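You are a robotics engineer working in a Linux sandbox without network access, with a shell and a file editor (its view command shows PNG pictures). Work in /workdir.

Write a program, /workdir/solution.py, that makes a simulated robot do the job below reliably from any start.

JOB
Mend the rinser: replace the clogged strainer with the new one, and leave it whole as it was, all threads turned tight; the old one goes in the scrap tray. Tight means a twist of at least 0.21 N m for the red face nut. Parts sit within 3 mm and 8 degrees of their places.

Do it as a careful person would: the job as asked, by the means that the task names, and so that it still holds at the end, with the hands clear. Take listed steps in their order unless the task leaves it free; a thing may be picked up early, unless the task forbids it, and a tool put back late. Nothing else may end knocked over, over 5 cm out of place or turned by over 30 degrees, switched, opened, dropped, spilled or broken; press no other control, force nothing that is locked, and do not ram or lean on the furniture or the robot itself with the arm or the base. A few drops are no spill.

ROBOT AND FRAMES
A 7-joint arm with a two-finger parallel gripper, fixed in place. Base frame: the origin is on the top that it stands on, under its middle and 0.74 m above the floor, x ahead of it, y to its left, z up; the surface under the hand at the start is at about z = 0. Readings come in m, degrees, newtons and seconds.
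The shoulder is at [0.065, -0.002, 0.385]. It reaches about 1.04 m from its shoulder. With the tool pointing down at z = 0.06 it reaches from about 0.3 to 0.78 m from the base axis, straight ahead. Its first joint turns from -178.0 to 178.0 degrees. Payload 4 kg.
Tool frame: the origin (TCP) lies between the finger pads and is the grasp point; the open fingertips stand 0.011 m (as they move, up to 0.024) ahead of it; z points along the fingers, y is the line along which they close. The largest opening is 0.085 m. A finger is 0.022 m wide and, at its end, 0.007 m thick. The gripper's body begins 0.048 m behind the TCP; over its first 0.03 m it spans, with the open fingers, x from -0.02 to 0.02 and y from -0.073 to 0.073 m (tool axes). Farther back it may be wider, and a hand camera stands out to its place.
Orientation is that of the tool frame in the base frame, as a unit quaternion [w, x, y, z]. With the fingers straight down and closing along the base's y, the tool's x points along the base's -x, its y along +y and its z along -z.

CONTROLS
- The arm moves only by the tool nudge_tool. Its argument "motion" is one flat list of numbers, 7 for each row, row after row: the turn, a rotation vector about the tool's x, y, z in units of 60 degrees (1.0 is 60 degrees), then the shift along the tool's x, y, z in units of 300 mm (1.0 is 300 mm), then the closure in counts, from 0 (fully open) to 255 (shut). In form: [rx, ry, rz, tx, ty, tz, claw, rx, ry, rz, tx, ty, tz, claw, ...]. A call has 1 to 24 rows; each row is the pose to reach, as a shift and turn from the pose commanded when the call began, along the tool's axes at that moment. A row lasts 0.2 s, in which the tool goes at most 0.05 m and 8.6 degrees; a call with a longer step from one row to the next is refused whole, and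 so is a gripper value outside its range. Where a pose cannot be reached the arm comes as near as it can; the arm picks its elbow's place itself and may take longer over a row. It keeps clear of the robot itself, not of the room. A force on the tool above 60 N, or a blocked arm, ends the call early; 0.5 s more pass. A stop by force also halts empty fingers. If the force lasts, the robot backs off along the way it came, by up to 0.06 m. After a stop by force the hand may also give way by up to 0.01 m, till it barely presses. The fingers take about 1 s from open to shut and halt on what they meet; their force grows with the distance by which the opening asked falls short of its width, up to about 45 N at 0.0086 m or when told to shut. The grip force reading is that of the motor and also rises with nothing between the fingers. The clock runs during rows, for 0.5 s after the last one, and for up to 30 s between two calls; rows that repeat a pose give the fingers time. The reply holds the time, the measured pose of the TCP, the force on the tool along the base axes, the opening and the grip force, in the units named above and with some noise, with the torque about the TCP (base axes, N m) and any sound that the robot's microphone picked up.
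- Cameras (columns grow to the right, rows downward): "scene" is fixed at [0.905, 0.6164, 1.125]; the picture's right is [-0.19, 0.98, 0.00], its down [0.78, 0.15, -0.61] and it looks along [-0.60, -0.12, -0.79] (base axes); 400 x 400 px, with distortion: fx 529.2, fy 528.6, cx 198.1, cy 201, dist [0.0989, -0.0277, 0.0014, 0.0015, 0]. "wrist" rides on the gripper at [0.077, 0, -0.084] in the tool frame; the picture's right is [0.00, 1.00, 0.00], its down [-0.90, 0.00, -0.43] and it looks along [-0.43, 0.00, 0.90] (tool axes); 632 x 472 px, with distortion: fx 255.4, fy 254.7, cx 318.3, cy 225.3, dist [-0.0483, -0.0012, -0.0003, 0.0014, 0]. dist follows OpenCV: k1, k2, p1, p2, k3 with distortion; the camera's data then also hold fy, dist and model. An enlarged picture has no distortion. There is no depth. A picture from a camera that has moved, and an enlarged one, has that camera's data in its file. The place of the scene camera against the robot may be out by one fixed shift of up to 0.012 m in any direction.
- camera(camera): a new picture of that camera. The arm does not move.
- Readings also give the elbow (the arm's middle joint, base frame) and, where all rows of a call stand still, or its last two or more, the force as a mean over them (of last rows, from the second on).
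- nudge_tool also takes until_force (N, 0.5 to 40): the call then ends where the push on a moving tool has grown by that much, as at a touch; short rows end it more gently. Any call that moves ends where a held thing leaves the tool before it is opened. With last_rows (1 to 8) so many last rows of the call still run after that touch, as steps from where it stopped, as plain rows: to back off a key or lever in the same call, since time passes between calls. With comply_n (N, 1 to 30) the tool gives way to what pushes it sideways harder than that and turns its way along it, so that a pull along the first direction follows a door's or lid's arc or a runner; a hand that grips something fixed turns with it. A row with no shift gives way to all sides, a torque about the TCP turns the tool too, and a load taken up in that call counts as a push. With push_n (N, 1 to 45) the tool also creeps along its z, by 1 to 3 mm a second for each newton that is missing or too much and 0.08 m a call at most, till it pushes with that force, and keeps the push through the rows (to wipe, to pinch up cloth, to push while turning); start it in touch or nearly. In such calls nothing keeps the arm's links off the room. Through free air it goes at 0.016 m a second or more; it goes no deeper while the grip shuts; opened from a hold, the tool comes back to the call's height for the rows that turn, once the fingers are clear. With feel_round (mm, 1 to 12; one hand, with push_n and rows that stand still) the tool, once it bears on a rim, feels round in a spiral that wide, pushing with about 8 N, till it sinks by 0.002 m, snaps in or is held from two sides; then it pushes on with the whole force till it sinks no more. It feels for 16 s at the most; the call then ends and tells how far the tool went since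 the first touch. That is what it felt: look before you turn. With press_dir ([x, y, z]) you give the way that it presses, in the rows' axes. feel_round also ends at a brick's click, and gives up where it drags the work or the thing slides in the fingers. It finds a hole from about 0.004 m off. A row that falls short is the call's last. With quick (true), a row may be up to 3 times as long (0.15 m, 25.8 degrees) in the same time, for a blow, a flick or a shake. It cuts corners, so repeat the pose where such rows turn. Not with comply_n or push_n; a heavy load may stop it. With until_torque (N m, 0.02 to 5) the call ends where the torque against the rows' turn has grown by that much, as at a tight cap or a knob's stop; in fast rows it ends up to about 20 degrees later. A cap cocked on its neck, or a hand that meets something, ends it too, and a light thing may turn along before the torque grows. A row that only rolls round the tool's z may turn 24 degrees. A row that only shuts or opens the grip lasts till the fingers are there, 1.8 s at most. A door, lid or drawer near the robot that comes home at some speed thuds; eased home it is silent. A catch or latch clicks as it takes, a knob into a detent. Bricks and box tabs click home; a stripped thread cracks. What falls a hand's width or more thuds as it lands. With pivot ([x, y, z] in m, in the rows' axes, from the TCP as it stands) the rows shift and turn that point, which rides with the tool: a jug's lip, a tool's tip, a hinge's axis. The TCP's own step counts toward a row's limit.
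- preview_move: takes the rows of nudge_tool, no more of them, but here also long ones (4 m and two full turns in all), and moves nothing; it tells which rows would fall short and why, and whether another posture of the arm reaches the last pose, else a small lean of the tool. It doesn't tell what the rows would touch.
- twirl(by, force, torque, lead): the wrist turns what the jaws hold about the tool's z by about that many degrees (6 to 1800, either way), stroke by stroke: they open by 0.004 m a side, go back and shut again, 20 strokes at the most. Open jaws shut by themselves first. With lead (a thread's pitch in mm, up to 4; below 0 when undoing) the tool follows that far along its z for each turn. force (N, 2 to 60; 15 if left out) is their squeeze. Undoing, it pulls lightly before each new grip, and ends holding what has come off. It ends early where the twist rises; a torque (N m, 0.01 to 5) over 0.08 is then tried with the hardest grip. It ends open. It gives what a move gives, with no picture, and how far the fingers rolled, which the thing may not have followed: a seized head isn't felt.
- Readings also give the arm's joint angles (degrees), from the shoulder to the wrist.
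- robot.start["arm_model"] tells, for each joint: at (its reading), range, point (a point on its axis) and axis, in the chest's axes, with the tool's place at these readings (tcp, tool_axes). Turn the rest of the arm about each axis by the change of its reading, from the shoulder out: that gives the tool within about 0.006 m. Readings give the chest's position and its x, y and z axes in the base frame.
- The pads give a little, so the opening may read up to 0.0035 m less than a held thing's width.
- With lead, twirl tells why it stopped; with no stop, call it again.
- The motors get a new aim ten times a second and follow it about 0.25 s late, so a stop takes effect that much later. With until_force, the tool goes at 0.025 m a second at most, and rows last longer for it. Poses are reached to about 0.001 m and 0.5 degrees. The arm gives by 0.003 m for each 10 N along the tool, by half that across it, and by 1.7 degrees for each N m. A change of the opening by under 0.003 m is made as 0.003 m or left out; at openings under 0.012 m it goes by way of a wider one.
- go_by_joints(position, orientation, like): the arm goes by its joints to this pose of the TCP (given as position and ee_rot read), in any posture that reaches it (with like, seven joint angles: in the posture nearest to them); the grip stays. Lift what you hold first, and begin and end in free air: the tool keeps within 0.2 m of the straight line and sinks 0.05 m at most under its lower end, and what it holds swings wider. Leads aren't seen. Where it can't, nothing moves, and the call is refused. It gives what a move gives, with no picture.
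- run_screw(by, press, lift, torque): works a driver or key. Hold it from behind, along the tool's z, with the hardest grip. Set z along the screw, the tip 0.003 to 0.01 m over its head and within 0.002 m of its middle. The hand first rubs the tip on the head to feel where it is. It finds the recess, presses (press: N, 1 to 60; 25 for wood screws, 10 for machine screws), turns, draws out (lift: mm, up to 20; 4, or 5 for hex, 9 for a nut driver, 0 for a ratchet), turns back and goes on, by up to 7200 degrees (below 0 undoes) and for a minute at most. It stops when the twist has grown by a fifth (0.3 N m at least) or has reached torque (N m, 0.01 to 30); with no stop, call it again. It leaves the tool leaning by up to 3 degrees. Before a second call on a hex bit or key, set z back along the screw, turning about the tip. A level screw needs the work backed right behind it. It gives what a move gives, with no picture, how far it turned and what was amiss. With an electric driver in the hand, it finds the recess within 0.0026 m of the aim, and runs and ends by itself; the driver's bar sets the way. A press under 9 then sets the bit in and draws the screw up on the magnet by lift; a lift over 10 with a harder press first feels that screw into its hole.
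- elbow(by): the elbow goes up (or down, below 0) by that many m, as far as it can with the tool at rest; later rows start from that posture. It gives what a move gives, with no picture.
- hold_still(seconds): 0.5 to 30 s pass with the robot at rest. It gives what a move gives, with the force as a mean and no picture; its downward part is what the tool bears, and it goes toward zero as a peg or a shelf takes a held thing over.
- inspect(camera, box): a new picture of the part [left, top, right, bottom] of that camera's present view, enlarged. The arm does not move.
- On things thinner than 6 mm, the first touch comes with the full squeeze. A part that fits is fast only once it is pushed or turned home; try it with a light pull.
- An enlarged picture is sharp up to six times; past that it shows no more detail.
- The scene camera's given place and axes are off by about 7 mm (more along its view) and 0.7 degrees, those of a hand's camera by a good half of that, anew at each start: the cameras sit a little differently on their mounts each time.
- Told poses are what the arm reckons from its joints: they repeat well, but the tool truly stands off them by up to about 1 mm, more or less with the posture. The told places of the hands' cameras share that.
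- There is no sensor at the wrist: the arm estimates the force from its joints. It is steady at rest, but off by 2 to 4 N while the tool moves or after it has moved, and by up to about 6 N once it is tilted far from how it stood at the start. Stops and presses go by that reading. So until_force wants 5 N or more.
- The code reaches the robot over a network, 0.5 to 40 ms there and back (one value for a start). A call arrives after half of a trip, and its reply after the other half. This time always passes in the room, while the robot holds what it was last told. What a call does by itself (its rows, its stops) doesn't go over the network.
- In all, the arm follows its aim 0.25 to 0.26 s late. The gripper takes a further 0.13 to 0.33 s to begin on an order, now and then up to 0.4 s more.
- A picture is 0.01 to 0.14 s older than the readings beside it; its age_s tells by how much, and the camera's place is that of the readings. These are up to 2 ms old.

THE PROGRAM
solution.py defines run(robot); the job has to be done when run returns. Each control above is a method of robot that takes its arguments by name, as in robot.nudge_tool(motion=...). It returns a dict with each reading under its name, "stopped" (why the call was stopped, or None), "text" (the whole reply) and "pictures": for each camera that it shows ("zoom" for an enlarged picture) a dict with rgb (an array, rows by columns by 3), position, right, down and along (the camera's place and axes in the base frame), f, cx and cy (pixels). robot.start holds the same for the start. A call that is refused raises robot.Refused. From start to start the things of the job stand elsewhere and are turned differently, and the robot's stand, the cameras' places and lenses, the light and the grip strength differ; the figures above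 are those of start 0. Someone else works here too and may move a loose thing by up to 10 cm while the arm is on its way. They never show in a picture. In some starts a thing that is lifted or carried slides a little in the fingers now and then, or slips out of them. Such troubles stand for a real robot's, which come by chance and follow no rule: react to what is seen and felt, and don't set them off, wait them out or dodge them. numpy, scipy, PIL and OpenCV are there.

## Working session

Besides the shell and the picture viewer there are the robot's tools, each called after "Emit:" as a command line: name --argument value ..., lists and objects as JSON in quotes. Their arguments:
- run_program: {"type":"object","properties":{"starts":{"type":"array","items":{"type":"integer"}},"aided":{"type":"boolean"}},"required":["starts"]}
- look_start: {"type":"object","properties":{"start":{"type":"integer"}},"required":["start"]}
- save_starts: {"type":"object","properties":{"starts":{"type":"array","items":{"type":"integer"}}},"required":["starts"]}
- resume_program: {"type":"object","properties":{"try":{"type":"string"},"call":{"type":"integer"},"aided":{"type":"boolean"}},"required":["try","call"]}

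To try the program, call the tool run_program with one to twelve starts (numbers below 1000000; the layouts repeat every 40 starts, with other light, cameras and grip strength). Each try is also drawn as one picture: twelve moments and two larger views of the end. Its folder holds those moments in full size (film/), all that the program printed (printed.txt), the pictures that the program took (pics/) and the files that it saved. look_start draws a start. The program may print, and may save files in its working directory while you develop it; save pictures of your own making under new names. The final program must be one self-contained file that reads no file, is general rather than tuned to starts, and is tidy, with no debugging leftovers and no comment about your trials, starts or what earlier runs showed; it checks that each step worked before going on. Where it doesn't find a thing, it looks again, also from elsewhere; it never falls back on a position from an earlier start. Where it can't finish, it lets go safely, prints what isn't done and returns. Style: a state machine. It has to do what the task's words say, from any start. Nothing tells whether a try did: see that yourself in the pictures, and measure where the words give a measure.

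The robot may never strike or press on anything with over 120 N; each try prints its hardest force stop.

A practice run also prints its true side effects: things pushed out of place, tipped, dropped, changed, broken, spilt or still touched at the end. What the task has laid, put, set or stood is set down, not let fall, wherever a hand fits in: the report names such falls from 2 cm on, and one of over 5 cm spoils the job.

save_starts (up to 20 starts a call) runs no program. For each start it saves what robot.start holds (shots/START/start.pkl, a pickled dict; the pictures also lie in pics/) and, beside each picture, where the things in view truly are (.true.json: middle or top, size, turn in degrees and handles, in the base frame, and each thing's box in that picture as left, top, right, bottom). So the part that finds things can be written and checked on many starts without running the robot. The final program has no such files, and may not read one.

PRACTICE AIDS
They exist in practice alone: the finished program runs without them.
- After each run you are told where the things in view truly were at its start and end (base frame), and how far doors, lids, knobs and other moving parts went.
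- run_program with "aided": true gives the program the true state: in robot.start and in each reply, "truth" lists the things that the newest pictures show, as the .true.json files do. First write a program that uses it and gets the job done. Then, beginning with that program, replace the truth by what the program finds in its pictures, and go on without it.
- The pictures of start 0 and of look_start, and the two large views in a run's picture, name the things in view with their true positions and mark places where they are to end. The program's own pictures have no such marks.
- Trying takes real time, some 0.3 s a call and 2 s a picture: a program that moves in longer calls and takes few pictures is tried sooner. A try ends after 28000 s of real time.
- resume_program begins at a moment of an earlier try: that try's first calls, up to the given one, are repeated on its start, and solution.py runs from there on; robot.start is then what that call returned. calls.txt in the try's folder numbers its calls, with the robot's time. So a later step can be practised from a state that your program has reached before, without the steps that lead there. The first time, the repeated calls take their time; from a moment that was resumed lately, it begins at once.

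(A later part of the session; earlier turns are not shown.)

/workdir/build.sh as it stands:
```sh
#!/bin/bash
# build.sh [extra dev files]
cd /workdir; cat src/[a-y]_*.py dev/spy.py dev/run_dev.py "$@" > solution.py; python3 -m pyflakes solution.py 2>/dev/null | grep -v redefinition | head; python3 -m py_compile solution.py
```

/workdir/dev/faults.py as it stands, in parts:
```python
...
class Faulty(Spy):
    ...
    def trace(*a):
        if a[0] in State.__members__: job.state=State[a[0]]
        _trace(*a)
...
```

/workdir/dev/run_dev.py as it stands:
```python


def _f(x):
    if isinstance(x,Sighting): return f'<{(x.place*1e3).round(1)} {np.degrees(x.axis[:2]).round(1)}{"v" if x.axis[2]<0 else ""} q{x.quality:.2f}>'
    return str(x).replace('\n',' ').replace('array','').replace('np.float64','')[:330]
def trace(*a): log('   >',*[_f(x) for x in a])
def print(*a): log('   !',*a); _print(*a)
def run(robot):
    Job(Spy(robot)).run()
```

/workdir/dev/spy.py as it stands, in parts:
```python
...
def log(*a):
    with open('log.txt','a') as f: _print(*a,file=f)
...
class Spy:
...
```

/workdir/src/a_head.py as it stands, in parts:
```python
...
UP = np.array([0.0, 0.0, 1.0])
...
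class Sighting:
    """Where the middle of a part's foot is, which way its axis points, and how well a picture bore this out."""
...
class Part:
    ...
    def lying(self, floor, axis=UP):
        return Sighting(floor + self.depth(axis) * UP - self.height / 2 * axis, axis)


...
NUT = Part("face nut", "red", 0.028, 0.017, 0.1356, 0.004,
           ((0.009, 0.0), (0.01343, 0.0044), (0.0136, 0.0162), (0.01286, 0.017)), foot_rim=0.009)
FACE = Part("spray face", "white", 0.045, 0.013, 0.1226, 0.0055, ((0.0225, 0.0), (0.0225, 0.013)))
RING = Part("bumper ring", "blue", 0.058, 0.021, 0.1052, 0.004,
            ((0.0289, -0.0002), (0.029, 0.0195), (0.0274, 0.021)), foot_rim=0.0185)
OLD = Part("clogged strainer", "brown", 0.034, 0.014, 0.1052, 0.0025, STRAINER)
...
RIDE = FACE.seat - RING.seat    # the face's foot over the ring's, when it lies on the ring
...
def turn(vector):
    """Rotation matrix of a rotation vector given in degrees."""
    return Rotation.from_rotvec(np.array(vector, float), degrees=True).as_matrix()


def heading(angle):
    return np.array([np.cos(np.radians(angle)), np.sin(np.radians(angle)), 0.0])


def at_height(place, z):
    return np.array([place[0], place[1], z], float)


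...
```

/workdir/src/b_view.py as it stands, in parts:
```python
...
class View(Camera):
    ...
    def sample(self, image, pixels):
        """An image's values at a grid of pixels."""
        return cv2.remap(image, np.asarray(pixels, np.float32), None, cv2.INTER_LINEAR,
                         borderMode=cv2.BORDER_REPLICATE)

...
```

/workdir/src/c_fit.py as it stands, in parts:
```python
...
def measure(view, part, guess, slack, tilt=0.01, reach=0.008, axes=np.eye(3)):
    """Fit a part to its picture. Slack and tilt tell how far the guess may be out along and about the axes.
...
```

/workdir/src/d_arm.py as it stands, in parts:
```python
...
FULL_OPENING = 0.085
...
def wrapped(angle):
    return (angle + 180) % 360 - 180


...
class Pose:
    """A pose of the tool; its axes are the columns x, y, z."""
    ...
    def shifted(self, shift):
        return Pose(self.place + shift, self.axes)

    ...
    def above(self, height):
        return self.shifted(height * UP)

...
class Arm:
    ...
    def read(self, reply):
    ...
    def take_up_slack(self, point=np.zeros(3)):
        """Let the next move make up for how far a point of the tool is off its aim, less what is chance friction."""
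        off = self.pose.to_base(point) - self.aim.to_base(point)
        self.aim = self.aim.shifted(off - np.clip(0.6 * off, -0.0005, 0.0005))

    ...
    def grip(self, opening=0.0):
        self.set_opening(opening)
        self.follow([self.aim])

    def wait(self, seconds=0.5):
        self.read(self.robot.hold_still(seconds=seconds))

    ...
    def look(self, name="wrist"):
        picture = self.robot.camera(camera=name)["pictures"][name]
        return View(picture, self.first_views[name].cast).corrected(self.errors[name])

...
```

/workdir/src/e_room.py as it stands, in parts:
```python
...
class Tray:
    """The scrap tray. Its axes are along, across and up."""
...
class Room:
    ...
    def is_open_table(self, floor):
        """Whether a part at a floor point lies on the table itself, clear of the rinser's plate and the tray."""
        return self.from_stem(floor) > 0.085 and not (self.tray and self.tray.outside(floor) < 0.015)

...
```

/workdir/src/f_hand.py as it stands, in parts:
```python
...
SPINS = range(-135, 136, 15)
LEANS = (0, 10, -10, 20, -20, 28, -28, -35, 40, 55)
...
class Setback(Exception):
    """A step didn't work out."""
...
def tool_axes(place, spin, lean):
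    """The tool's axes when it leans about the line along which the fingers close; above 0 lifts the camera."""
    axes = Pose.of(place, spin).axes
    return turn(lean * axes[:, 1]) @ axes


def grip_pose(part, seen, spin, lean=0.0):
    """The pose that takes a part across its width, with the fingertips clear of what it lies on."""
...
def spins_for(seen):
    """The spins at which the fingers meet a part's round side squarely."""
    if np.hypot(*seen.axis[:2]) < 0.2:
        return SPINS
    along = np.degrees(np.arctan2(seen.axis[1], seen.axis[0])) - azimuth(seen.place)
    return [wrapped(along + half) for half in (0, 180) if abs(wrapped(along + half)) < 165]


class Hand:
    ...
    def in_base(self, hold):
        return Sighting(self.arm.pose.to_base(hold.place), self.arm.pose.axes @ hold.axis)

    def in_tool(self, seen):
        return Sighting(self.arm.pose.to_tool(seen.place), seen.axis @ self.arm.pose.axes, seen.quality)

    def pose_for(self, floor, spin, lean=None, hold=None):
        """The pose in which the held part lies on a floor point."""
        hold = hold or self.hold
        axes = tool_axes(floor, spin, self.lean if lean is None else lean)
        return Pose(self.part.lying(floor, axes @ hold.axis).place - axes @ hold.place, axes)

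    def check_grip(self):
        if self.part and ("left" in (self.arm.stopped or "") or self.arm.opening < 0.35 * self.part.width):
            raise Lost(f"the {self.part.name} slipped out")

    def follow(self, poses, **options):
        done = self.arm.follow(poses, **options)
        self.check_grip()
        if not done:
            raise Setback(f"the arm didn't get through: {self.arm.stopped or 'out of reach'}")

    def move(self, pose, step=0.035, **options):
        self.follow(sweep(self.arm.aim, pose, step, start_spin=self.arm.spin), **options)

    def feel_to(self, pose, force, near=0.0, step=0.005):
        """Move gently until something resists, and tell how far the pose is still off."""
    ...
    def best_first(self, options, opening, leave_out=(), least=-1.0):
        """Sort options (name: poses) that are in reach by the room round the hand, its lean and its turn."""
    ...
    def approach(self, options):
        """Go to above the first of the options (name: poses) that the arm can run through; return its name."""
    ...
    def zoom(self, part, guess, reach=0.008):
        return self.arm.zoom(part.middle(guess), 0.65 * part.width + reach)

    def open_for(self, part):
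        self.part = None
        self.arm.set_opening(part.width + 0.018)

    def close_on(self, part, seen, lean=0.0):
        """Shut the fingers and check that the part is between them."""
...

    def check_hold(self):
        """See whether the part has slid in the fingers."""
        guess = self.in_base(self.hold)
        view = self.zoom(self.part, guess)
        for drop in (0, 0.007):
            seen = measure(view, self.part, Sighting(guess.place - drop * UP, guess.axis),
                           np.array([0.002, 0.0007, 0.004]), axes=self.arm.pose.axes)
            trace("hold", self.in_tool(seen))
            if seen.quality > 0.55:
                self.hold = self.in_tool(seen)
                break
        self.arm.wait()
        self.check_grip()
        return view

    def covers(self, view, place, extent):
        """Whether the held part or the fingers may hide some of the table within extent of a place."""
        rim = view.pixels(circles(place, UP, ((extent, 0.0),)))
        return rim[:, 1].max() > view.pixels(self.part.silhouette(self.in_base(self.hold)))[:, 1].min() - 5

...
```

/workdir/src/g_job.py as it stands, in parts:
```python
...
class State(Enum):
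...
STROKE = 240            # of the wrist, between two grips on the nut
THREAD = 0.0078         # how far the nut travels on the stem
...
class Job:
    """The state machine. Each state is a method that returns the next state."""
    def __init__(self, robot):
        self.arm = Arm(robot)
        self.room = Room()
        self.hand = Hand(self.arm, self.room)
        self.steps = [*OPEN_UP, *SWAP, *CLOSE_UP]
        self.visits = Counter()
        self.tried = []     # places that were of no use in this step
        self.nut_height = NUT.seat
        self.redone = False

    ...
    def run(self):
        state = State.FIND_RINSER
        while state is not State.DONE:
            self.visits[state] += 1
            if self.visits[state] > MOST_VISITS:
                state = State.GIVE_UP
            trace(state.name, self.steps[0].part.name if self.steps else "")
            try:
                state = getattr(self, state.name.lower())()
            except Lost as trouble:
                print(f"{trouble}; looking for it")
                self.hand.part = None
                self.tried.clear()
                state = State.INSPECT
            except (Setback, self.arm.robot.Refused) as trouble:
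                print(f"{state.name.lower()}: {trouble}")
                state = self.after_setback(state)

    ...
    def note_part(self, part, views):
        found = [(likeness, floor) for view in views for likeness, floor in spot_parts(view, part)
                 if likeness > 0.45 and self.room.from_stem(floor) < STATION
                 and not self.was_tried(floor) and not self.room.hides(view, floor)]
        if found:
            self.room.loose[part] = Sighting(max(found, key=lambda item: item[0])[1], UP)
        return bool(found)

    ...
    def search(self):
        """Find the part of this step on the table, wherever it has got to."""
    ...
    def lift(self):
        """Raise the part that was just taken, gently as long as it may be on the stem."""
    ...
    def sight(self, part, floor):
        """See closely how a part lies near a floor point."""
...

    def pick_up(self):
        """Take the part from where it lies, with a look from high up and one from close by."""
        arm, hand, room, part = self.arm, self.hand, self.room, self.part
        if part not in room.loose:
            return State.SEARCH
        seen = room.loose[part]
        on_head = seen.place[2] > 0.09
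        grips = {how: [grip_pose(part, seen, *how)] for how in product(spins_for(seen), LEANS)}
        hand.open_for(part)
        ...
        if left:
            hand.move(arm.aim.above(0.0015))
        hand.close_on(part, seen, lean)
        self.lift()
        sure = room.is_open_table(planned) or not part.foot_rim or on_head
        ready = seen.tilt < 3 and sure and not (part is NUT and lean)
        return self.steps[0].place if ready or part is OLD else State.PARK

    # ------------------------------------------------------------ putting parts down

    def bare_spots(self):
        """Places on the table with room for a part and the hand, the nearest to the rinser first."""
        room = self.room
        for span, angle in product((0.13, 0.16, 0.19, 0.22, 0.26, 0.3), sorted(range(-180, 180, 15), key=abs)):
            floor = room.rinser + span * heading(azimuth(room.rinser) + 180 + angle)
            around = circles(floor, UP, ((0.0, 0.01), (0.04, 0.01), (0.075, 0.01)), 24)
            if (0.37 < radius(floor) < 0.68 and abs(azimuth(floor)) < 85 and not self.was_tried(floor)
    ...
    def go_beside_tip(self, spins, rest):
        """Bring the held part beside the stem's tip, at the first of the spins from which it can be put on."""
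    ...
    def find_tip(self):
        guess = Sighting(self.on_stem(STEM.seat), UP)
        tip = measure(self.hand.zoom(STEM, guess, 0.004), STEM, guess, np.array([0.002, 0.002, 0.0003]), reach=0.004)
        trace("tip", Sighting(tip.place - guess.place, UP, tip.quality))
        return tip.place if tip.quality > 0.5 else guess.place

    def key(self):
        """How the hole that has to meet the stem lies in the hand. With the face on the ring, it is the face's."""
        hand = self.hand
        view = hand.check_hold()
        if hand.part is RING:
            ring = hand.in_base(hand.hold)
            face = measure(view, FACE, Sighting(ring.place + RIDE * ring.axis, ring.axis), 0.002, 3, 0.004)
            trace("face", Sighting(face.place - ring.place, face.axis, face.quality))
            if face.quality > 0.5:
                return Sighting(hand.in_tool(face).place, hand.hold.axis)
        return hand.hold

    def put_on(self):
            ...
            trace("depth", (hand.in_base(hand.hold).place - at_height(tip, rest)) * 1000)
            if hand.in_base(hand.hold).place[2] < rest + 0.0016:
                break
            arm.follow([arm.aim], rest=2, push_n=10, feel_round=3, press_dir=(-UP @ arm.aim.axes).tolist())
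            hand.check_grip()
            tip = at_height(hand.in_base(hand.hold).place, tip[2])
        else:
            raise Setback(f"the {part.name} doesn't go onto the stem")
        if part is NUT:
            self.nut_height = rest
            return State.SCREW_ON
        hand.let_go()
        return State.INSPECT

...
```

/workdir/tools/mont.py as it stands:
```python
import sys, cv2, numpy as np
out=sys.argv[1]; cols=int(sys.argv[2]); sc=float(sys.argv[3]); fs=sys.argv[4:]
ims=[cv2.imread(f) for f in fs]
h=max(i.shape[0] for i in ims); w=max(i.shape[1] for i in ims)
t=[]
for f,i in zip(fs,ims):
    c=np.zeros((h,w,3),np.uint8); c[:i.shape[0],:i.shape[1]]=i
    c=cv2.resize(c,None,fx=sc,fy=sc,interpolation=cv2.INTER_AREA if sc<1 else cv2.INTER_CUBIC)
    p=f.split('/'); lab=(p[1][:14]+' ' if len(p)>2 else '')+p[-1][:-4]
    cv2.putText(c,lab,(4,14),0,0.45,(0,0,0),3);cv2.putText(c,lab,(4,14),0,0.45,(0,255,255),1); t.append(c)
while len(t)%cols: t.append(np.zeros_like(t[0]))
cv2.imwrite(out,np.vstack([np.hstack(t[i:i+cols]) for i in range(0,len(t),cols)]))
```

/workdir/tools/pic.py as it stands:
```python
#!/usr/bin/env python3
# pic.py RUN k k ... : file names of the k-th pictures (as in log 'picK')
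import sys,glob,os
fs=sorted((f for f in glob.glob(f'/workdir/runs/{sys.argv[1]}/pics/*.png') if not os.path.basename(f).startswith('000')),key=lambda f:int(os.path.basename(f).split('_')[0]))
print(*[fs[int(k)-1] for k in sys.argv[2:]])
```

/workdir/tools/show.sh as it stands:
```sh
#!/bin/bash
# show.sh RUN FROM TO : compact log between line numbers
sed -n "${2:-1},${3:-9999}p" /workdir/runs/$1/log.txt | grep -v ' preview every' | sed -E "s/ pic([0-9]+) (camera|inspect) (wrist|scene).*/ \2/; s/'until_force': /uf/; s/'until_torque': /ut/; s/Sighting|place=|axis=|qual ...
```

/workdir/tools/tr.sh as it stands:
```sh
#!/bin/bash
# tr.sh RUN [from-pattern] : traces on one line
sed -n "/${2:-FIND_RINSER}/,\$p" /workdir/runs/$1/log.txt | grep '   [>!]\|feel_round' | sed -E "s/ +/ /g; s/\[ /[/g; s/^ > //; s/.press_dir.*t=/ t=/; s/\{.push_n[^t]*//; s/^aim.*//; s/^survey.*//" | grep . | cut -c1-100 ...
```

```bash
cd /workdir && for s in 20 21 28 25; do echo == $s; grep -n -B1 '> hold\|> face\|> depth\|> [A-Z_]* bumper' runs/024_start$s/log.txt | awk '/> [A-Z_]+ /{on=($0~/bumper/)} on' | grep 'hold\|> face\|depth\|pic\|> [A-Z]' | sed -E 's/ +/ /g; s/\[ /[/g; s/^[0-9]+[-:]//; s/(new|fac|clo|tub|spr)\[[^ ]*//g; s/inspect wrist//' | tr '\n' ';' | cut -c1-900; echo; done
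```

```text
== 20
 > LIFT_OFF bumper ring; > PARK bumper ring;#102 pic17   bum[0.257,0.558,0.051]/1   ; > hold <[-1. -0.3 25.1] [-0.4 -0. ]v q0.88>; > TURN_OVER bumper ring;#119 pic19   bum[0.258,0.557,0.011]/0   ; > hold <[-0.3 0. 26.7] [0. 0.]v q0.72>;#140 pic25   bum[0.258,0.557,0.011]/0   ; > hold <[-1.5 -0.2 27.4] [9.9 -0. ]v q0.86>;#144 pic26   bum[0.258,0.557,0.011]/0   ; > hold <[-1.2 0.1 27.5] [9.9 -0. ]v q0.83>; > depth [0.1721 1.1346 -0.3749]; > PICK_UP bumper ring; > PUT_ON bumper ring;#167 pic32   bum[0.176,0.621,0.164]/0   ; > hold <[-3.6 -0.1 37.2] [0. -0.]v q0.58>;#168 hold_ {'seconds': 0.5} t=264.8 [0.1758 0.6213 0.1829] sp=-0 ln=[-0.1 0.2] F=[-1.2, 0.9, 0.9] Tz=-0.02 op=0.0528 gf=37 j3=-29 j7=-15 ; > face <[0.6 3.3 25. ] [0.2 0.5] q1.00>;#171 pic33   bum[0.185,0.665,0.147]/0   ; > hold <[-1.4 0.1 33.5] [0. 0.]v q0.82>;#172 hold_ {'seconds': 0.5} t=269.2 [0.1845 0.6651 0.1658] sp=-0 ln=[-

== 21
 > LIFT_OFF bumper ring; > PARK bumper ring;#102 pic17   bum[0.258,0.557,0.044]/0   ; > hold <[0.5 -0.1 31.1] [-0.2 0. ]v q0.66>; > TURN_OVER bumper ring;#119 pic19   bum[0.258,0.557,0.011]/0    ; > hold <[-0.6 -0.2 27.6] [0. -0.]v q0.71>;#140 pic25   bum[0.258,0.557,0.011]/0  ; > hold <[-4.7 -0.3 29.1] [19.6 0. ]v q0.92>;#144 pic26   bum[0.258,0.557,0.011]/0  ; > hold <[-4.9 -0.3 29.1] [19.6 0. ]v q0.83>; > depth [0.4029 0.3439 -0.5789]; > PICK_UP bumper ring; > PUT_ON bumper ring;#170 pic32   bum[0.175,0.62,0.169]/0   ; > hold <[-2.5 -0.3 29.1] [0.1 0. ]v q0.55>; > hold <[-2.5 -0.3 29.1] [0.1 0. ]v q0.55>;#171 hold_ {'seconds': 0.5} t=264.9 [0.1754 0.62 0.1832] sp=0 ln=[-0.1 -0.1] F=[0.2, 0.5, -0.1] Tz=-0.14 op=0.0528 gf=33 j3=-13 j7=-7 ; > face <[-0.4 -0.1 17.6] [-0.2 0.1] q1.00>;#174 pic33   bum[0.184,0.665,0.147]/0   ; > hold <[-2. -0.4 28.5] [0.1 -0. ]v q0.80>;#175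 hold_ {'seconds'

== 28
 > LIFT_OFF bumper ring; > PARK bumper ring;#102 pic17   bum[0.255,0.485,0.05]/0   ; > hold <[-1.5 0.1 24.8] [-0.1 -0. ]v q0.89>; > TURN_OVER bumper ring;#119 pic19   bum[0.256,0.485,0.011]/0   ; > hold <[-0.5 0.1 27.2] [-0.1 0. ]v q0.76>;#140 pic25   bum[0.256,0.485,0.011]/0  ; > hold <[-4.9 -0.1 28. ] [19.6 0. ]v q0.79>;#144 pic26   bum[0.256,0.485,0.011]/0  ; > hold <[-4.7 -0.1 28.7] [19.6 -0. ]v q0.83>; > depth [0.2095 0.2971 -0.9559]; > PICK_UP bumper ring; > PUT_ON bumper ring;#169 pic32   bum[0.175,0.551,0.169]/0   ; > hold <[-2.1 -0.5 30.3] [-0.1 -0. ]v q0.47>; > hold <[-2. -0.6 30. ] [-0.1 0. ]v q0.48>;#170 hold_ {'seconds': 0.5} t=264.7 [0.1749 0.5502 0.1824] sp=0 ln=[-0. -0.2] F=[-1.9, -1.6, -0.4] Tz=0.0 op=0.0528 gf=41 j3=-13 j7=-8 ; > face <[0.1 1.3 17.8] [0. -0.3] q1.00>;#173 pic33   bum[0.184,0.593,0.146]/0   ; > hold <[-1.2 -0.1 27.7] [-0.1 -0. ]v q0.84>;#174 hold_ {'seco

== 25
 > LIFT_OFF bumper ring; > PARK bumper ring;#104 pic17   bum[0.422,0.363,0.051]/0   ; > hold <[-1.3 0.4 25.6] [0.1 0. ]v q0.89>; > TURN_OVER bumper ring;#121 pic19   bum[0.421,0.364,0.011]/0   ; > hold <[-0.1 -0. 26.5] [-0.4 -0. ]v q0.72>;#142 pic25   bum[0.421,0.364,0.011]/0  ; > hold <[-1.9 0.2 27.5] [9.9 0. ]v q0.86>;#146 pic26   bum[0.421,0.364,0.011]/0  ; > hold <[-1.8 0.4 27.3] [9.9 0. ]v q0.71>; > depth [0.3619 0.0329 -0.3157]; > PICK_UP bumper ring; > PUT_ON bumper ring;#169 pic32   bum[0.513,0.313,0.169]/0   ; > hold <[1. 0.4 20.7] [0. 0.]v q0.61>;#170 hold_ {'seconds': 0.5} t=273.2 [0.5137 0.314 0.1821] sp=0 ln=[0. -0.] F=[0.9, -0.8, -1.7] Tz=-0.2 op=0.0571 gf=34 j3=22 j7=15 ; > face <[-0.7 -0.4 15.1] [-0.1 -0.2] q1.00>;#173 pic33   bum[0.55,0.339,0.147]/0   ; > hold <[-0.2 -0.1 23.9] [0. -0.]v q0.78>;#174 hold_ {'seconds': 0.5} t=277.8 [0.5507 0.3398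 0.1598] sp=-0 ln=[0.1 -0.1
```

```bash
cd /workdir/tools && cat > ringhold.py <<'E'
from lib import *
import sys
rows=[]
for d in sorted(sum((glob.glob(f'/workdir/runs/{p}*') for p in sys.argv[1:]),[])):
    L=open(d+'/log.txt').read().split('\n'); on=False; out=[]
    for i,l in enumerate(L):
        if re.match(r'   > [A-Z_]+ ',l): on='PUT_ON bumper' in l
        if on and l.startswith('   > face'):
            j=i
            while 'pic' not in L[j]: j-=1
            t={n:np.array(eval(p)) for n,p,_ in re.findall(r'(\w+)(\[.*?\])/(\d+)',L[j])}
            h=[x for x in L[j:i] if '> hold' in x][-1]; w=L[i-1]
            tcp=np.array(list(map(float,re.search(r't=\S+ \[(.*?)\]',w).group(1).split()))); op=float(re.search(r'op=(\S+)',w).group(1))
            hz=float(re.search(r'<\[(.*?)\]',h).group(1).split()[2]); fz=float(re.search(r'<\[(.*?)\]',l).group(1).split()[2])
            out.append(f"pic{re.search(r'pic(\d+)',L[j]).group(1)} op{op*1e3:.0f} ring{(tcp[2]-t['bum'][2]+.0105)*1e3-hz:+.1f} face{(tcp[2]-t['spr'][2]+.0065)*1e3-hz+fz:+.1f} ride{(t['spr'][2]-t['bum'][2])*1e3:.0f}")
    print(d.split('/')[-1],' | '.join(out))
E
python3 ringhold.py 024 029
```

```text
024_start14 pic32 op57 ring-0.5 face-0.2 ride14 | pic33 op57 ring-1.2 face-0.8 ride14
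024_start17 pic32 op57 ring-1.8 face-0.8 ride14 | pic33 op57 ring-0.4 face+0.0 ride14
024_start19 pic32 op57 ring-1.2 face-1.0 ride14 | pic33 op57 ring-1.5 face-1.0 ride14
024_start20 pic32 op53 ring-7.8 face-0.8 ride14 | pic33 op57 ring-4.2 face-0.3 ride14
024_start21 pic32 op53 ring-4.4 face-4.8 ride14 | pic33 op57 ring-4.5 face-0.9 ride14
024_start22 pic32 op58 ring-1.4 face-0.9 ride14 | pic33 op58 ring-0.5 face-0.3 ride14
024_start23 pic32 op58 ring-1.2 face-0.8 ride14 | pic33 op58 ring+0.1 face+0.0 ride14
024_start24 pic32 op58 ring-1.0 face-1.0 ride14 | pic33 op58 ring-0.8 face-0.1 ride14
024_start25 pic32 op57 ring+2.9 face+0.0 ride14 | pic33 op57 ring-0.6 face-0.6 ride14
024_start26 pic41 op58 ring-0.1 face+0.3 ride14 | pic42 op58 ring-0.2 face-0.5 ride14
024_start27 pic32 op57 ring-2.5 face-1.0 ride14 | pic33 op57 ring-0.9 face-0.5 ride14
024_start28 pic32 op53 ring-6.1 face-6.3 ride14 | pic33 op57 ring-3.5 face-0.4 ride14
029_start13 pic32 op57 ring+0.8 face-1.1 ride14 | pic33 op57 ring-1.0 face-0.5 ride14
029_start26 pic32 op58 ring+2.0 face-0.2 ride14 | pic33 op58 ring+2.9 face+0.4 ride14
029_start29 pic32 op58 ring-0.3 face-0.2 ride14 | pic33 op58 ring+0.3 face-0.1 ride14
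029_start30 pic32 op57 ring-2.0 face-1.0 ride14 | pic33 op57 ring-1.2 face-0.8 ride14
029_start31 pic32 op54 ring-6.1 face-1.0 ride14 | pic33 op57 ring-5.0 face-0.9 ride14
029_start32 pic32 op53 ring-7.5 face-7.4 ride14 | pic33 op57 ring-3.8 face-0.4 ride14
029_start45 pic32 op57 ring-0.7 face-0.1 ride14 | pic33 op57 ring-0.7 face-0.4 ride14
029_start46 pic32 op57 ring-0.5 face-0.3 ride14 | pic33 op57 ring-0.9 face-0.2 ride14
029_start53 pic32 op53 ring-7.0 face-7.0 ride14 | pic33 op57 ring-4.8 face-0.5 ride14
029_start6 pic32 op53 ring-6.2 face-6.5 ride14 | pic33 op57 ring-4.2 face-0.8 ride14
029_start86 pic32 op53 ring-7.6 face-1.4 ride14 | pic33 op57 ring-4.2 face-0.3 ride14
029_start93 pic32 op57 ring-1.3 face-0.6 ride14 | pic33 op57 ring-1.0 face-0.5 ride14
```

```bash
cd /workdir && a=$(grep -n '> PICK_UP bumper' runs/029_start32/log.txt | cut -d: -f1); bash tools/show.sh 029_start32 $a $((a+36)) 130 | sed -E 's/F=\[[^]]*\]//; s/Tz=[-0-9.]*//; s/j3=.*//'; python3 tools/mont.py /tmp/m.png 3 0.7 $(python3 tools/pic.py 029_start32 32 33) $(python3 tools/pic.py 029_start46 32)
```

```text
 > PICK_UP bumper ring
#155 nudge18 t=247.6 [0.4218 0.3622 0.1996] sp=105   op=0.076 
#156 camera
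#157 inspect
 > seen <[421.3 362.7 -0.3] [0. 0.] q1.00>
#158 nudge24 {uf10} t=253.1 [0.4214 0.3627 0.0825] sp=105   op=0.076 
#159 nudge4 {uf10} t=254.4 [0.4214 0.3626 0.0626] sp=105   op=0.076 
#160 inspect
 > seen <[421.7 363. -0.3] [ 0. -0.] q1.00>
#161 nudge8 {uf10} t=256.7 [0.4219 0.3627 0.0233] sp=105   op=0.076 
#162 nudge1 t=258.5 [0.4219 0.3629 0.024 ] sp=105 ln=[ 0.1 -0.5]   op=0.0528 
#163 nudge6 t=260.2 [0.4212 0.3631 0.2007] sp=105   op=0.0532 
 > PUT_ON bumper ring
#165 nudge18 t=264.4 [0.513 0.3145 0.2002] sp=0   op=0.0528 
#166 nudge2 t=265.3 [0.5131 0.3147 0.1831] sp=0   op=0.0528 
#167 inspect
 > tip <[0. 0. 0.] [0. 0.] q1.00>
#168 inspect
 > hold <[-2.4 -0.3 29.3] [-0.4 0. ]v q0.48>
 > hold <[-3.1 -0.2 30.9] [-0.4 -0. ]v q0.51>
#169 hold_ {'seconds': 0.5} t=266.6 [0.513 0.3146 0.1829] sp=0   op=0.0528 
 > face <[-0. -0.2 18.1] [-0.1 -0.7] q1.00>
#170 nudge2 t=267.6 [0.5499 0.3398 0.1833] sp=0   op=0.0532 
#171 nudge6 t=269.3 [0.5502 0.3401 0.16 ] sp=0   op=0.0555 
#172 inspect
 > hold <[-1.2 -0.2 27.7] [-0.4 -0. ]v q0.73>
#173 hold_ {'seconds': 0.5} t=270.4 [0.5502 0.3402 0.1604] sp=0   op=0.0568 
 > face <[ 1.3 0.5 21.4] [-0. -0.5] q1.00>
#174 nudge1 t=271.2 [0.5503 0.3402 0.1567] sp=0   op=0.0568 
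#175 nudge1 t=271.9 [0.5501 0.3401 0.1543] sp=0   op=0.0568 
 > aim [0.1839 0.1332 1.4449]
#176 nudge5 {uf6} t=273.4 [0.5498 0.3399 0.1462] sp=0   op=0.0568 
#177 nudge9 {uf6} t=275.7 [0.5512 0.3406 0.1286] sp=0   op=0.0568 
 > depth [ 0.0246 0.0854 -4.3182]
#178 nudge1 t=277.0 [0.5512 0.3406 0.1285] sp=0   op=0.0724 
```

View /tmp/m.png

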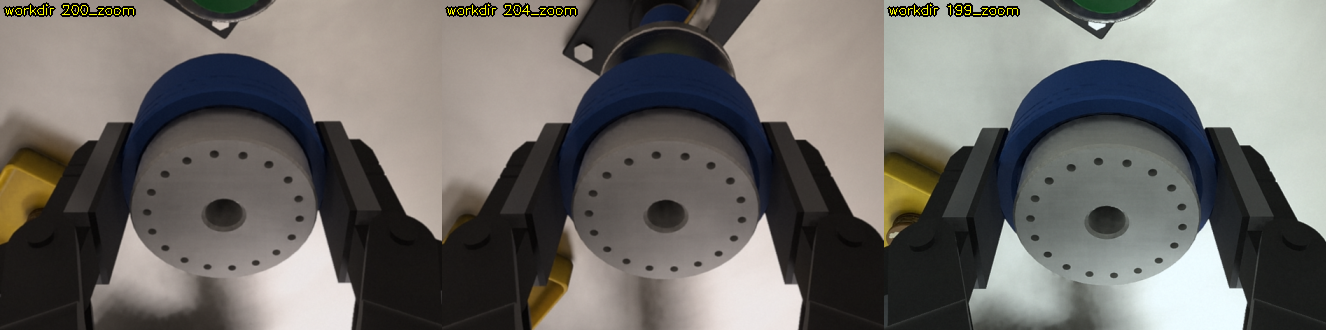

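```bash
cd /workdir && python3 - <<'E'
p='src/f_hand.py'; s=open(p).read()
a=s.index('    def check_hold(self):'); b=s.index('    def covers(self')
s=s[:a]+'''    def check_hold(self):
        """See whether the part has slid in the fingers. The soft ring is told by the face that rides on it."""
        held = self.in_base(self.hold)
        view = self.zoom(self.part, held)
        mark, ride, play = (FACE, RIDE * held.axis, 0.002) if self.part is RING else (self.part, 0.0, 0.0007)
        for drop in (0, 0.007):
            seen = measure(view, mark, Sighting(held.place + ride - drop * UP, held.axis),
                           np.array([0.002, play, 0.004]), axes=self.arm.pose.axes)
            trace("hold", self.in_tool(Sighting(seen.place - ride, held.axis, seen.quality)))
            if seen.quality > 0.55:
                self.hold = self.in_tool(Sighting(seen.place - ride, held.axis))
                break
        self.arm.wait()
        self.check_grip()

'''+s[b:]
s=s.replace('''    def pose_for(self, floor, spin, lean=None, hold=None):
        """The pose in which the held part lies on a floor point."""
        hold = hold or self.hold
        axes = tool_axes(floor, spin, self.lean if lean is None else lean)
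        return Pose(self.part.lying(floor, axes @ hold.axis).place - axes @ hold.place, axes)
''','''    def pose_for(self, floor, spin, lean=None):
        """The pose in which the held part lies on a floor point."""
        axes = tool_axes(floor, spin, self.lean if lean is None else lean)
        return Pose(self.part.lying(floor, axes @ self.hold.axis).place - axes @ self.hold.place, axes)
''')
s=s.replace('''seen.axis @ self.arm.pose.axes, seen.quality)''','''seen.axis @ self.arm.pose.axes, seen.quality)''')
open(p,'w').write(s)
p='src/g_job.py'; s=open(p).read()
a=s.index('    def key(self):'); b=s.index('        if part is NUT:\n            self.nut_height = rest')
s=s[:a]+'''    def line_up(self, mouth, spin):
        """Bring the held part's foot down to just over a point, making up for the arm's slack on the way."""
        arm, hand = self.arm, self.hand
        for gap in (0.007, 0.004, 0.0015):
            arm.take_up_slack(hand.hold.place)
            hand.move(hand.pose_for(mouth + gap * UP, spin), step=0.004)
            if gap == 0.007:
                hand.check_hold()
        trace("aim", (hand.in_base(hand.hold).place - mouth) * 1000)
        arm.take_up_slack(hand.hold.place)

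    def put_on(self):
        """Thread the held part onto the stem and lower it until it rests."""
        arm, hand, part = self.arm, self.hand, self.part
        rest = NUT.seat + THREAD if part is NUT else part.seat
        spin = self.go_beside_tip(range(STROKE // 2, 0, -30) if part is NUT else sorted(SPINS, key=abs), rest)
        tip = self.find_tip()
        hand.check_hold()
        hand.move(hand.pose_for(tip + 0.012 * UP, spin))
        self.line_up(tip - RIDE * UP if part is RING else tip, spin)
        if part is RING:
            hand.feel_to(hand.pose_for(tip - (RIDE + 0.007) * UP, spin), 6, step=0.002)
        for _ in range(3):
            hand.feel_to(hand.pose_for(at_height(tip, rest - 0.005), spin), 6, near=0.0065, step=0.002)
            if hand.in_base(hand.hold).place[2] > rest + 0.0016:
                hand.check_hold()
            trace("depth", (hand.in_base(hand.hold).place - at_height(tip, rest)) * 1000)
            if hand.in_base(hand.hold).place[2] < rest + 0.0016:
                break
            arm.follow([arm.aim], rest=2, push_n=10, feel_round=3, press_dir=(-UP @ arm.aim.axes).tolist())
            hand.check_grip()
            tip = at_height(hand.in_base(hand.hold).place, tip[2])
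        else:
            raise Setback(f"the {part.name} doesn't go onto the stem")
'''+s[b:]
open(p,'w').write(s)
E
./build.sh; bash tools/tr.sh 029_start26 'PUT_ON bumper' 700; a=$(grep -n '> PUT_ON bumper' runs/029_start26/log.txt | cut -d: -f1); bash tools/show.sh 029_start26 $((a+17)) $((a+30)) 220
```

```text
PUT_ON bumper ring; tip <[-0. 0. 0.] [0. 0.] q1.00>; hold <[1.1 -0. 20.6] [-0.1 0. ]v q0.67>; face <[0.1 -1.4 15.8] [0. -0.8] q1.00>; hold <[1.8 -0.1 20. ] [-0.1 0. ]v q0.51>; hold <[1.7 -0.1 20.3] [-0.1 0. ]v q0.51>; face <[-0.2 -1. 15.5] [0. -0.8] q1.00>; hold <[1.5 -0.4 20.3] [-0.1 0. ]v q0.58>; depth [-0.5214 0.8631 2.019 ]; #181 nudge3 t=305.2 [0.2537 0.6643 0.1273] sp=1 ln=[0.5 -0.6] F=[4.0, -0.3, 7.2] Tz=0.06 op=0.0577 g; hold <[0.4 -0.3 22.9] [-0.1 0. ]v q0.65>; depth [-0.5067 -1.3025 -0.7492]; INSPECT bumper ring; seat bumper ring <[-0.6 0.4 -0.6] [0. -0.] q0.91>; INSPECT spray face; seat spray face <[-0.1 -0.2 0. ] [0. -0.] q1.00>; PICK_UP face nut; seen <[218. 540.4 -0.9] [-0. 0.]
#174 nudge1 t=280.1 [0.254 0.6644 0.1558] sp=0 F=[-1.6, 0.0, -1.1] Tz=0.16 op=0.0577 j3=-4 
#175 nudge1 t=280.8 [0.2542 0.6642 0.1527] sp=0 F=[0.4, -1.8, 0.0] Tz=0.16 op=0.0577 j3=-4 
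 > aim [ 0.0474 -0.2952 1.1423]
#176 nudge5 {uf6} t=282.4 [0.254 0.6645 0.1446] sp=0 F=[-0.2, -1.5, 0.6] Tz=0.15 op=0.0577 j3=-4 
#177 nudge12 {uf6} t=285.5 [0.2536 0.6638 0.1275] sp=-0 F=[0.5, -0.9, 0.0] Tz=0.12 op=0.0577 j3=-4 STOP in row 12: the force on the tool changed by as much as was asked; the commanded po 
#178 nudge4 {uf6} t=286.9 [0.2536 0.6637 0.1275] sp=0 F=[0.0, -0.4, 0.8] Tz=0.2 op=0.0577 j3=-4 STOP in row 4: the force on the tool changed by as much as was asked; the commanded pos 
#179 inspect
 > hold <[ 1.5 -0.4 20.3] [-0.1 0. ]v q0.58>
#180 hold_ {'seconds': 0.5} t=288.1 [0.2537 0.6638 0.1275] sp=0 F=[0.2, -0.4, 0.5] Tz=0.21 op=0.0577 j3=-4 
 > depth [-0.5214 0.8631 2.019 ]
#181 nudge3 {'push_n': 10, 'feel_round': 3, 'press_dir': [-0.0027999944000112013, 0.0003999992000016004, 0.9999960000080004]} t=305.2 [0.2537 0.6643 0.1273] sp=1 ln=[ 0.5 -0.6] F=[4.0, -0.3, 7.2] Tz=0.06 op=0.0577 j3=-5 
#182 nudge4 {uf6} t=306.6 [0.2533 0.6639 0.1273] sp=1 ln=[ 0.4 -0.5] F=[-1.5, -0.9, -1.0] Tz=0.03 op=0.0577 j3=-5 STOP in row 4: the force on the tool changed by as much as was asked; the commanded pos 
#183 inspect
 > hold <[ 0.4 -0.3 22.9] [-0.1 0. ]v q0.65>
```

```bash
cd /workdir && python3 - <<'E'
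p='src/g_job.py'; s=open(p).read()
a=s.index('    def pick_up(self):'); b=s.index('    # ------------------------------------------------------------ putting parts down')
s=s[:a]+'''    def grips_for(self, part, seen):
        """The ways to take a part (spin and lean: poses), best first, without any like one that has failed."""
        grips = {(spin, lean): [grip_pose(part, seen, spin, lean)] for spin, lean in product(spins_for(seen), LEANS)
                 if all(abs(wrapped(2 * (spin - failed[0]))) > 50 or abs(lean - failed[1]) > 15
                        for failed in self.failed_grips)}
        beside = (self.room.HEAD, self.room.TOP) if seen.place[2] > 0.09 else (self.room.TOP,)
        return self.hand.best_first(grips, part.width + 0.018, (part, *beside))

    def pick_up(self):
        """Take the part from where it lies, with a look from high up and one from close by."""
        arm, hand, room, part = self.arm, self.hand, self.room, self.part
        if part not in room.loose:
            return State.SEARCH
        hand.open_for(part)
        spin, lean = hand.approach(self.grips_for(part, room.loose[part]))
        planned = part.floor(room.loose[part])
        on_head = planned[2] > 0.09
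        if not on_head:
            self.note_part(part, [arm.look()])
        for height in (0.04, 0.0):
            floor = part.floor(room.loose[part])
            if np.linalg.norm(floor[:2] - planned[:2]) > 0.04:
                return State.PICK_UP
            seen = room.loose[part] = self.sight(part, floor)
            if seen.quality < 0.45:
                self.tried.append(floor)
                return State.INSPECT if on_head else State.SEARCH
            if (np.linalg.norm(part.floor(seen)[:2] - planned[:2]) > 0.015
                    or min(abs(wrapped(spin - other)) for other in spins_for(seen)) > 15):
                return State.PICK_UP
            arm.take_up_slack()
            left = hand.feel_to(grip_pose(part, seen, spin, lean).above(height), 10, near=0.001)
            if left > (0.002 if height else 0.006):
                self.failed_grips.append((spin, lean))
                raise Setback(f"something is in the way over the {part.name}")
        if left:
            hand.move(arm.aim.above(0.0015))
        self.failed_grips.append((spin, lean))
        hand.close_on(part, seen, lean)
        self.lift()
        self.failed_grips.clear()
        sure = room.is_open_table(planned) or not part.foot_rim or on_head
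        ready = seen.tilt < 3 and sure and not (part is NUT and lean)
        return self.steps[0].place if ready or part is OLD else State.PARK

'''+s[b:]
s=s.replace('''        self.nut_height = NUT.seat
        self.redone''','''        self.failed_grips = []
        self.nut_height = NUT.seat
        self.redone''')
s=s.replace('''                self.tried.clear()
                state = State.INSPECT''','''                self.tried.clear()
                self.failed_grips.clear()
                state = State.INSPECT''')
s=s.replace('''        self.tried.clear()
        return self.steps[0].take if''','''        self.tried.clear()
        self.failed_grips.clear()
        return self.steps[0].take if''')
open(p,'w').write(s)
E
cat > dev/faults2.py <<'E'

# ---- fault injection: low drops, drops over the stem, wrong beliefs (as if things were moved)
import random
SALT='a'; NDROPS=1; MOVES=True
DROPS=[('bumper','PARK',0),('bumper','PARK',0),('new','PUT_ON',1),('bumper','PUT_ON',1),('face','PUT_ON',1),('bumper','PUT_ON',0)]
_trace=trace
def run(robot):
    global trace
    f=Spy(robot); job=Job(f); h=job.hand
    rng=random.Random(str(np.round(np.asarray(f.start['pictures']['scene']['rgb']).mean(),3))+SALT)
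    todo=rng.sample(DROPS,NDROPS); log('   ! planned drops',todo); job.calls=0
    def shift(): return heading(rng.uniform(0,360))*rng.uniform(.03,.1)
    def trace(*a):
        _trace(*a)
        if a[0] in State.__members__:
            job.state=State[a[0]]; job.calls=0
            if MOVES and job.visits[job.state]==1 and rng.random()<.6:
                if a[0]=='PICK_UP' and job.part in job.room.loose and job.room.loose[job.part].place[2]<.05:
                    s=job.room.loose[job.part]; d=shift(); job.room.loose[job.part]=Sighting(s.place+d,s.axis); log('   ! MOVED',(d[:2]*1e3).round())
                if a[0]=='DISCARD' and job.room.tray:
                    d=shift(); job.room.tray=Tray(job.room.tray.place+d,job.room.tray.axes); log('   ! MOVED',(d[:2]*1e3).round())
    check=h.check_hold
    def check_hold():
        key=(h.part.name.split()[0],job.state.name,job.calls); job.calls+=1
        if key in todo:
            todo.remove(key); arm=job.arm; p=arm.aim; log('   ! DROP',key)
            if key[1]=='PARK':
                q=Pose(p.place+.03*UP,turn(rng.choice((40,55))*p.axes[:,1])@p.axes); arm.move(q); arm.grip(FULL_OPENING); arm.wait(1); arm.move(p.above(.05)); arm.grip()
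            else:
                arm.move(p.shifted(heading(rng.uniform(0,360))*rng.uniform(0,.004)+(.018 if key[0]=='bumper' else .003)*UP)); arm.grip(FULL_OPENING); arm.wait(1); arm.move(arm.aim.above(.02)); arm.grip()
        check()
    h.check_hold=check_hold
    job.run()
E
./build.sh dev/faults2.py
```

```text
(no output)
```

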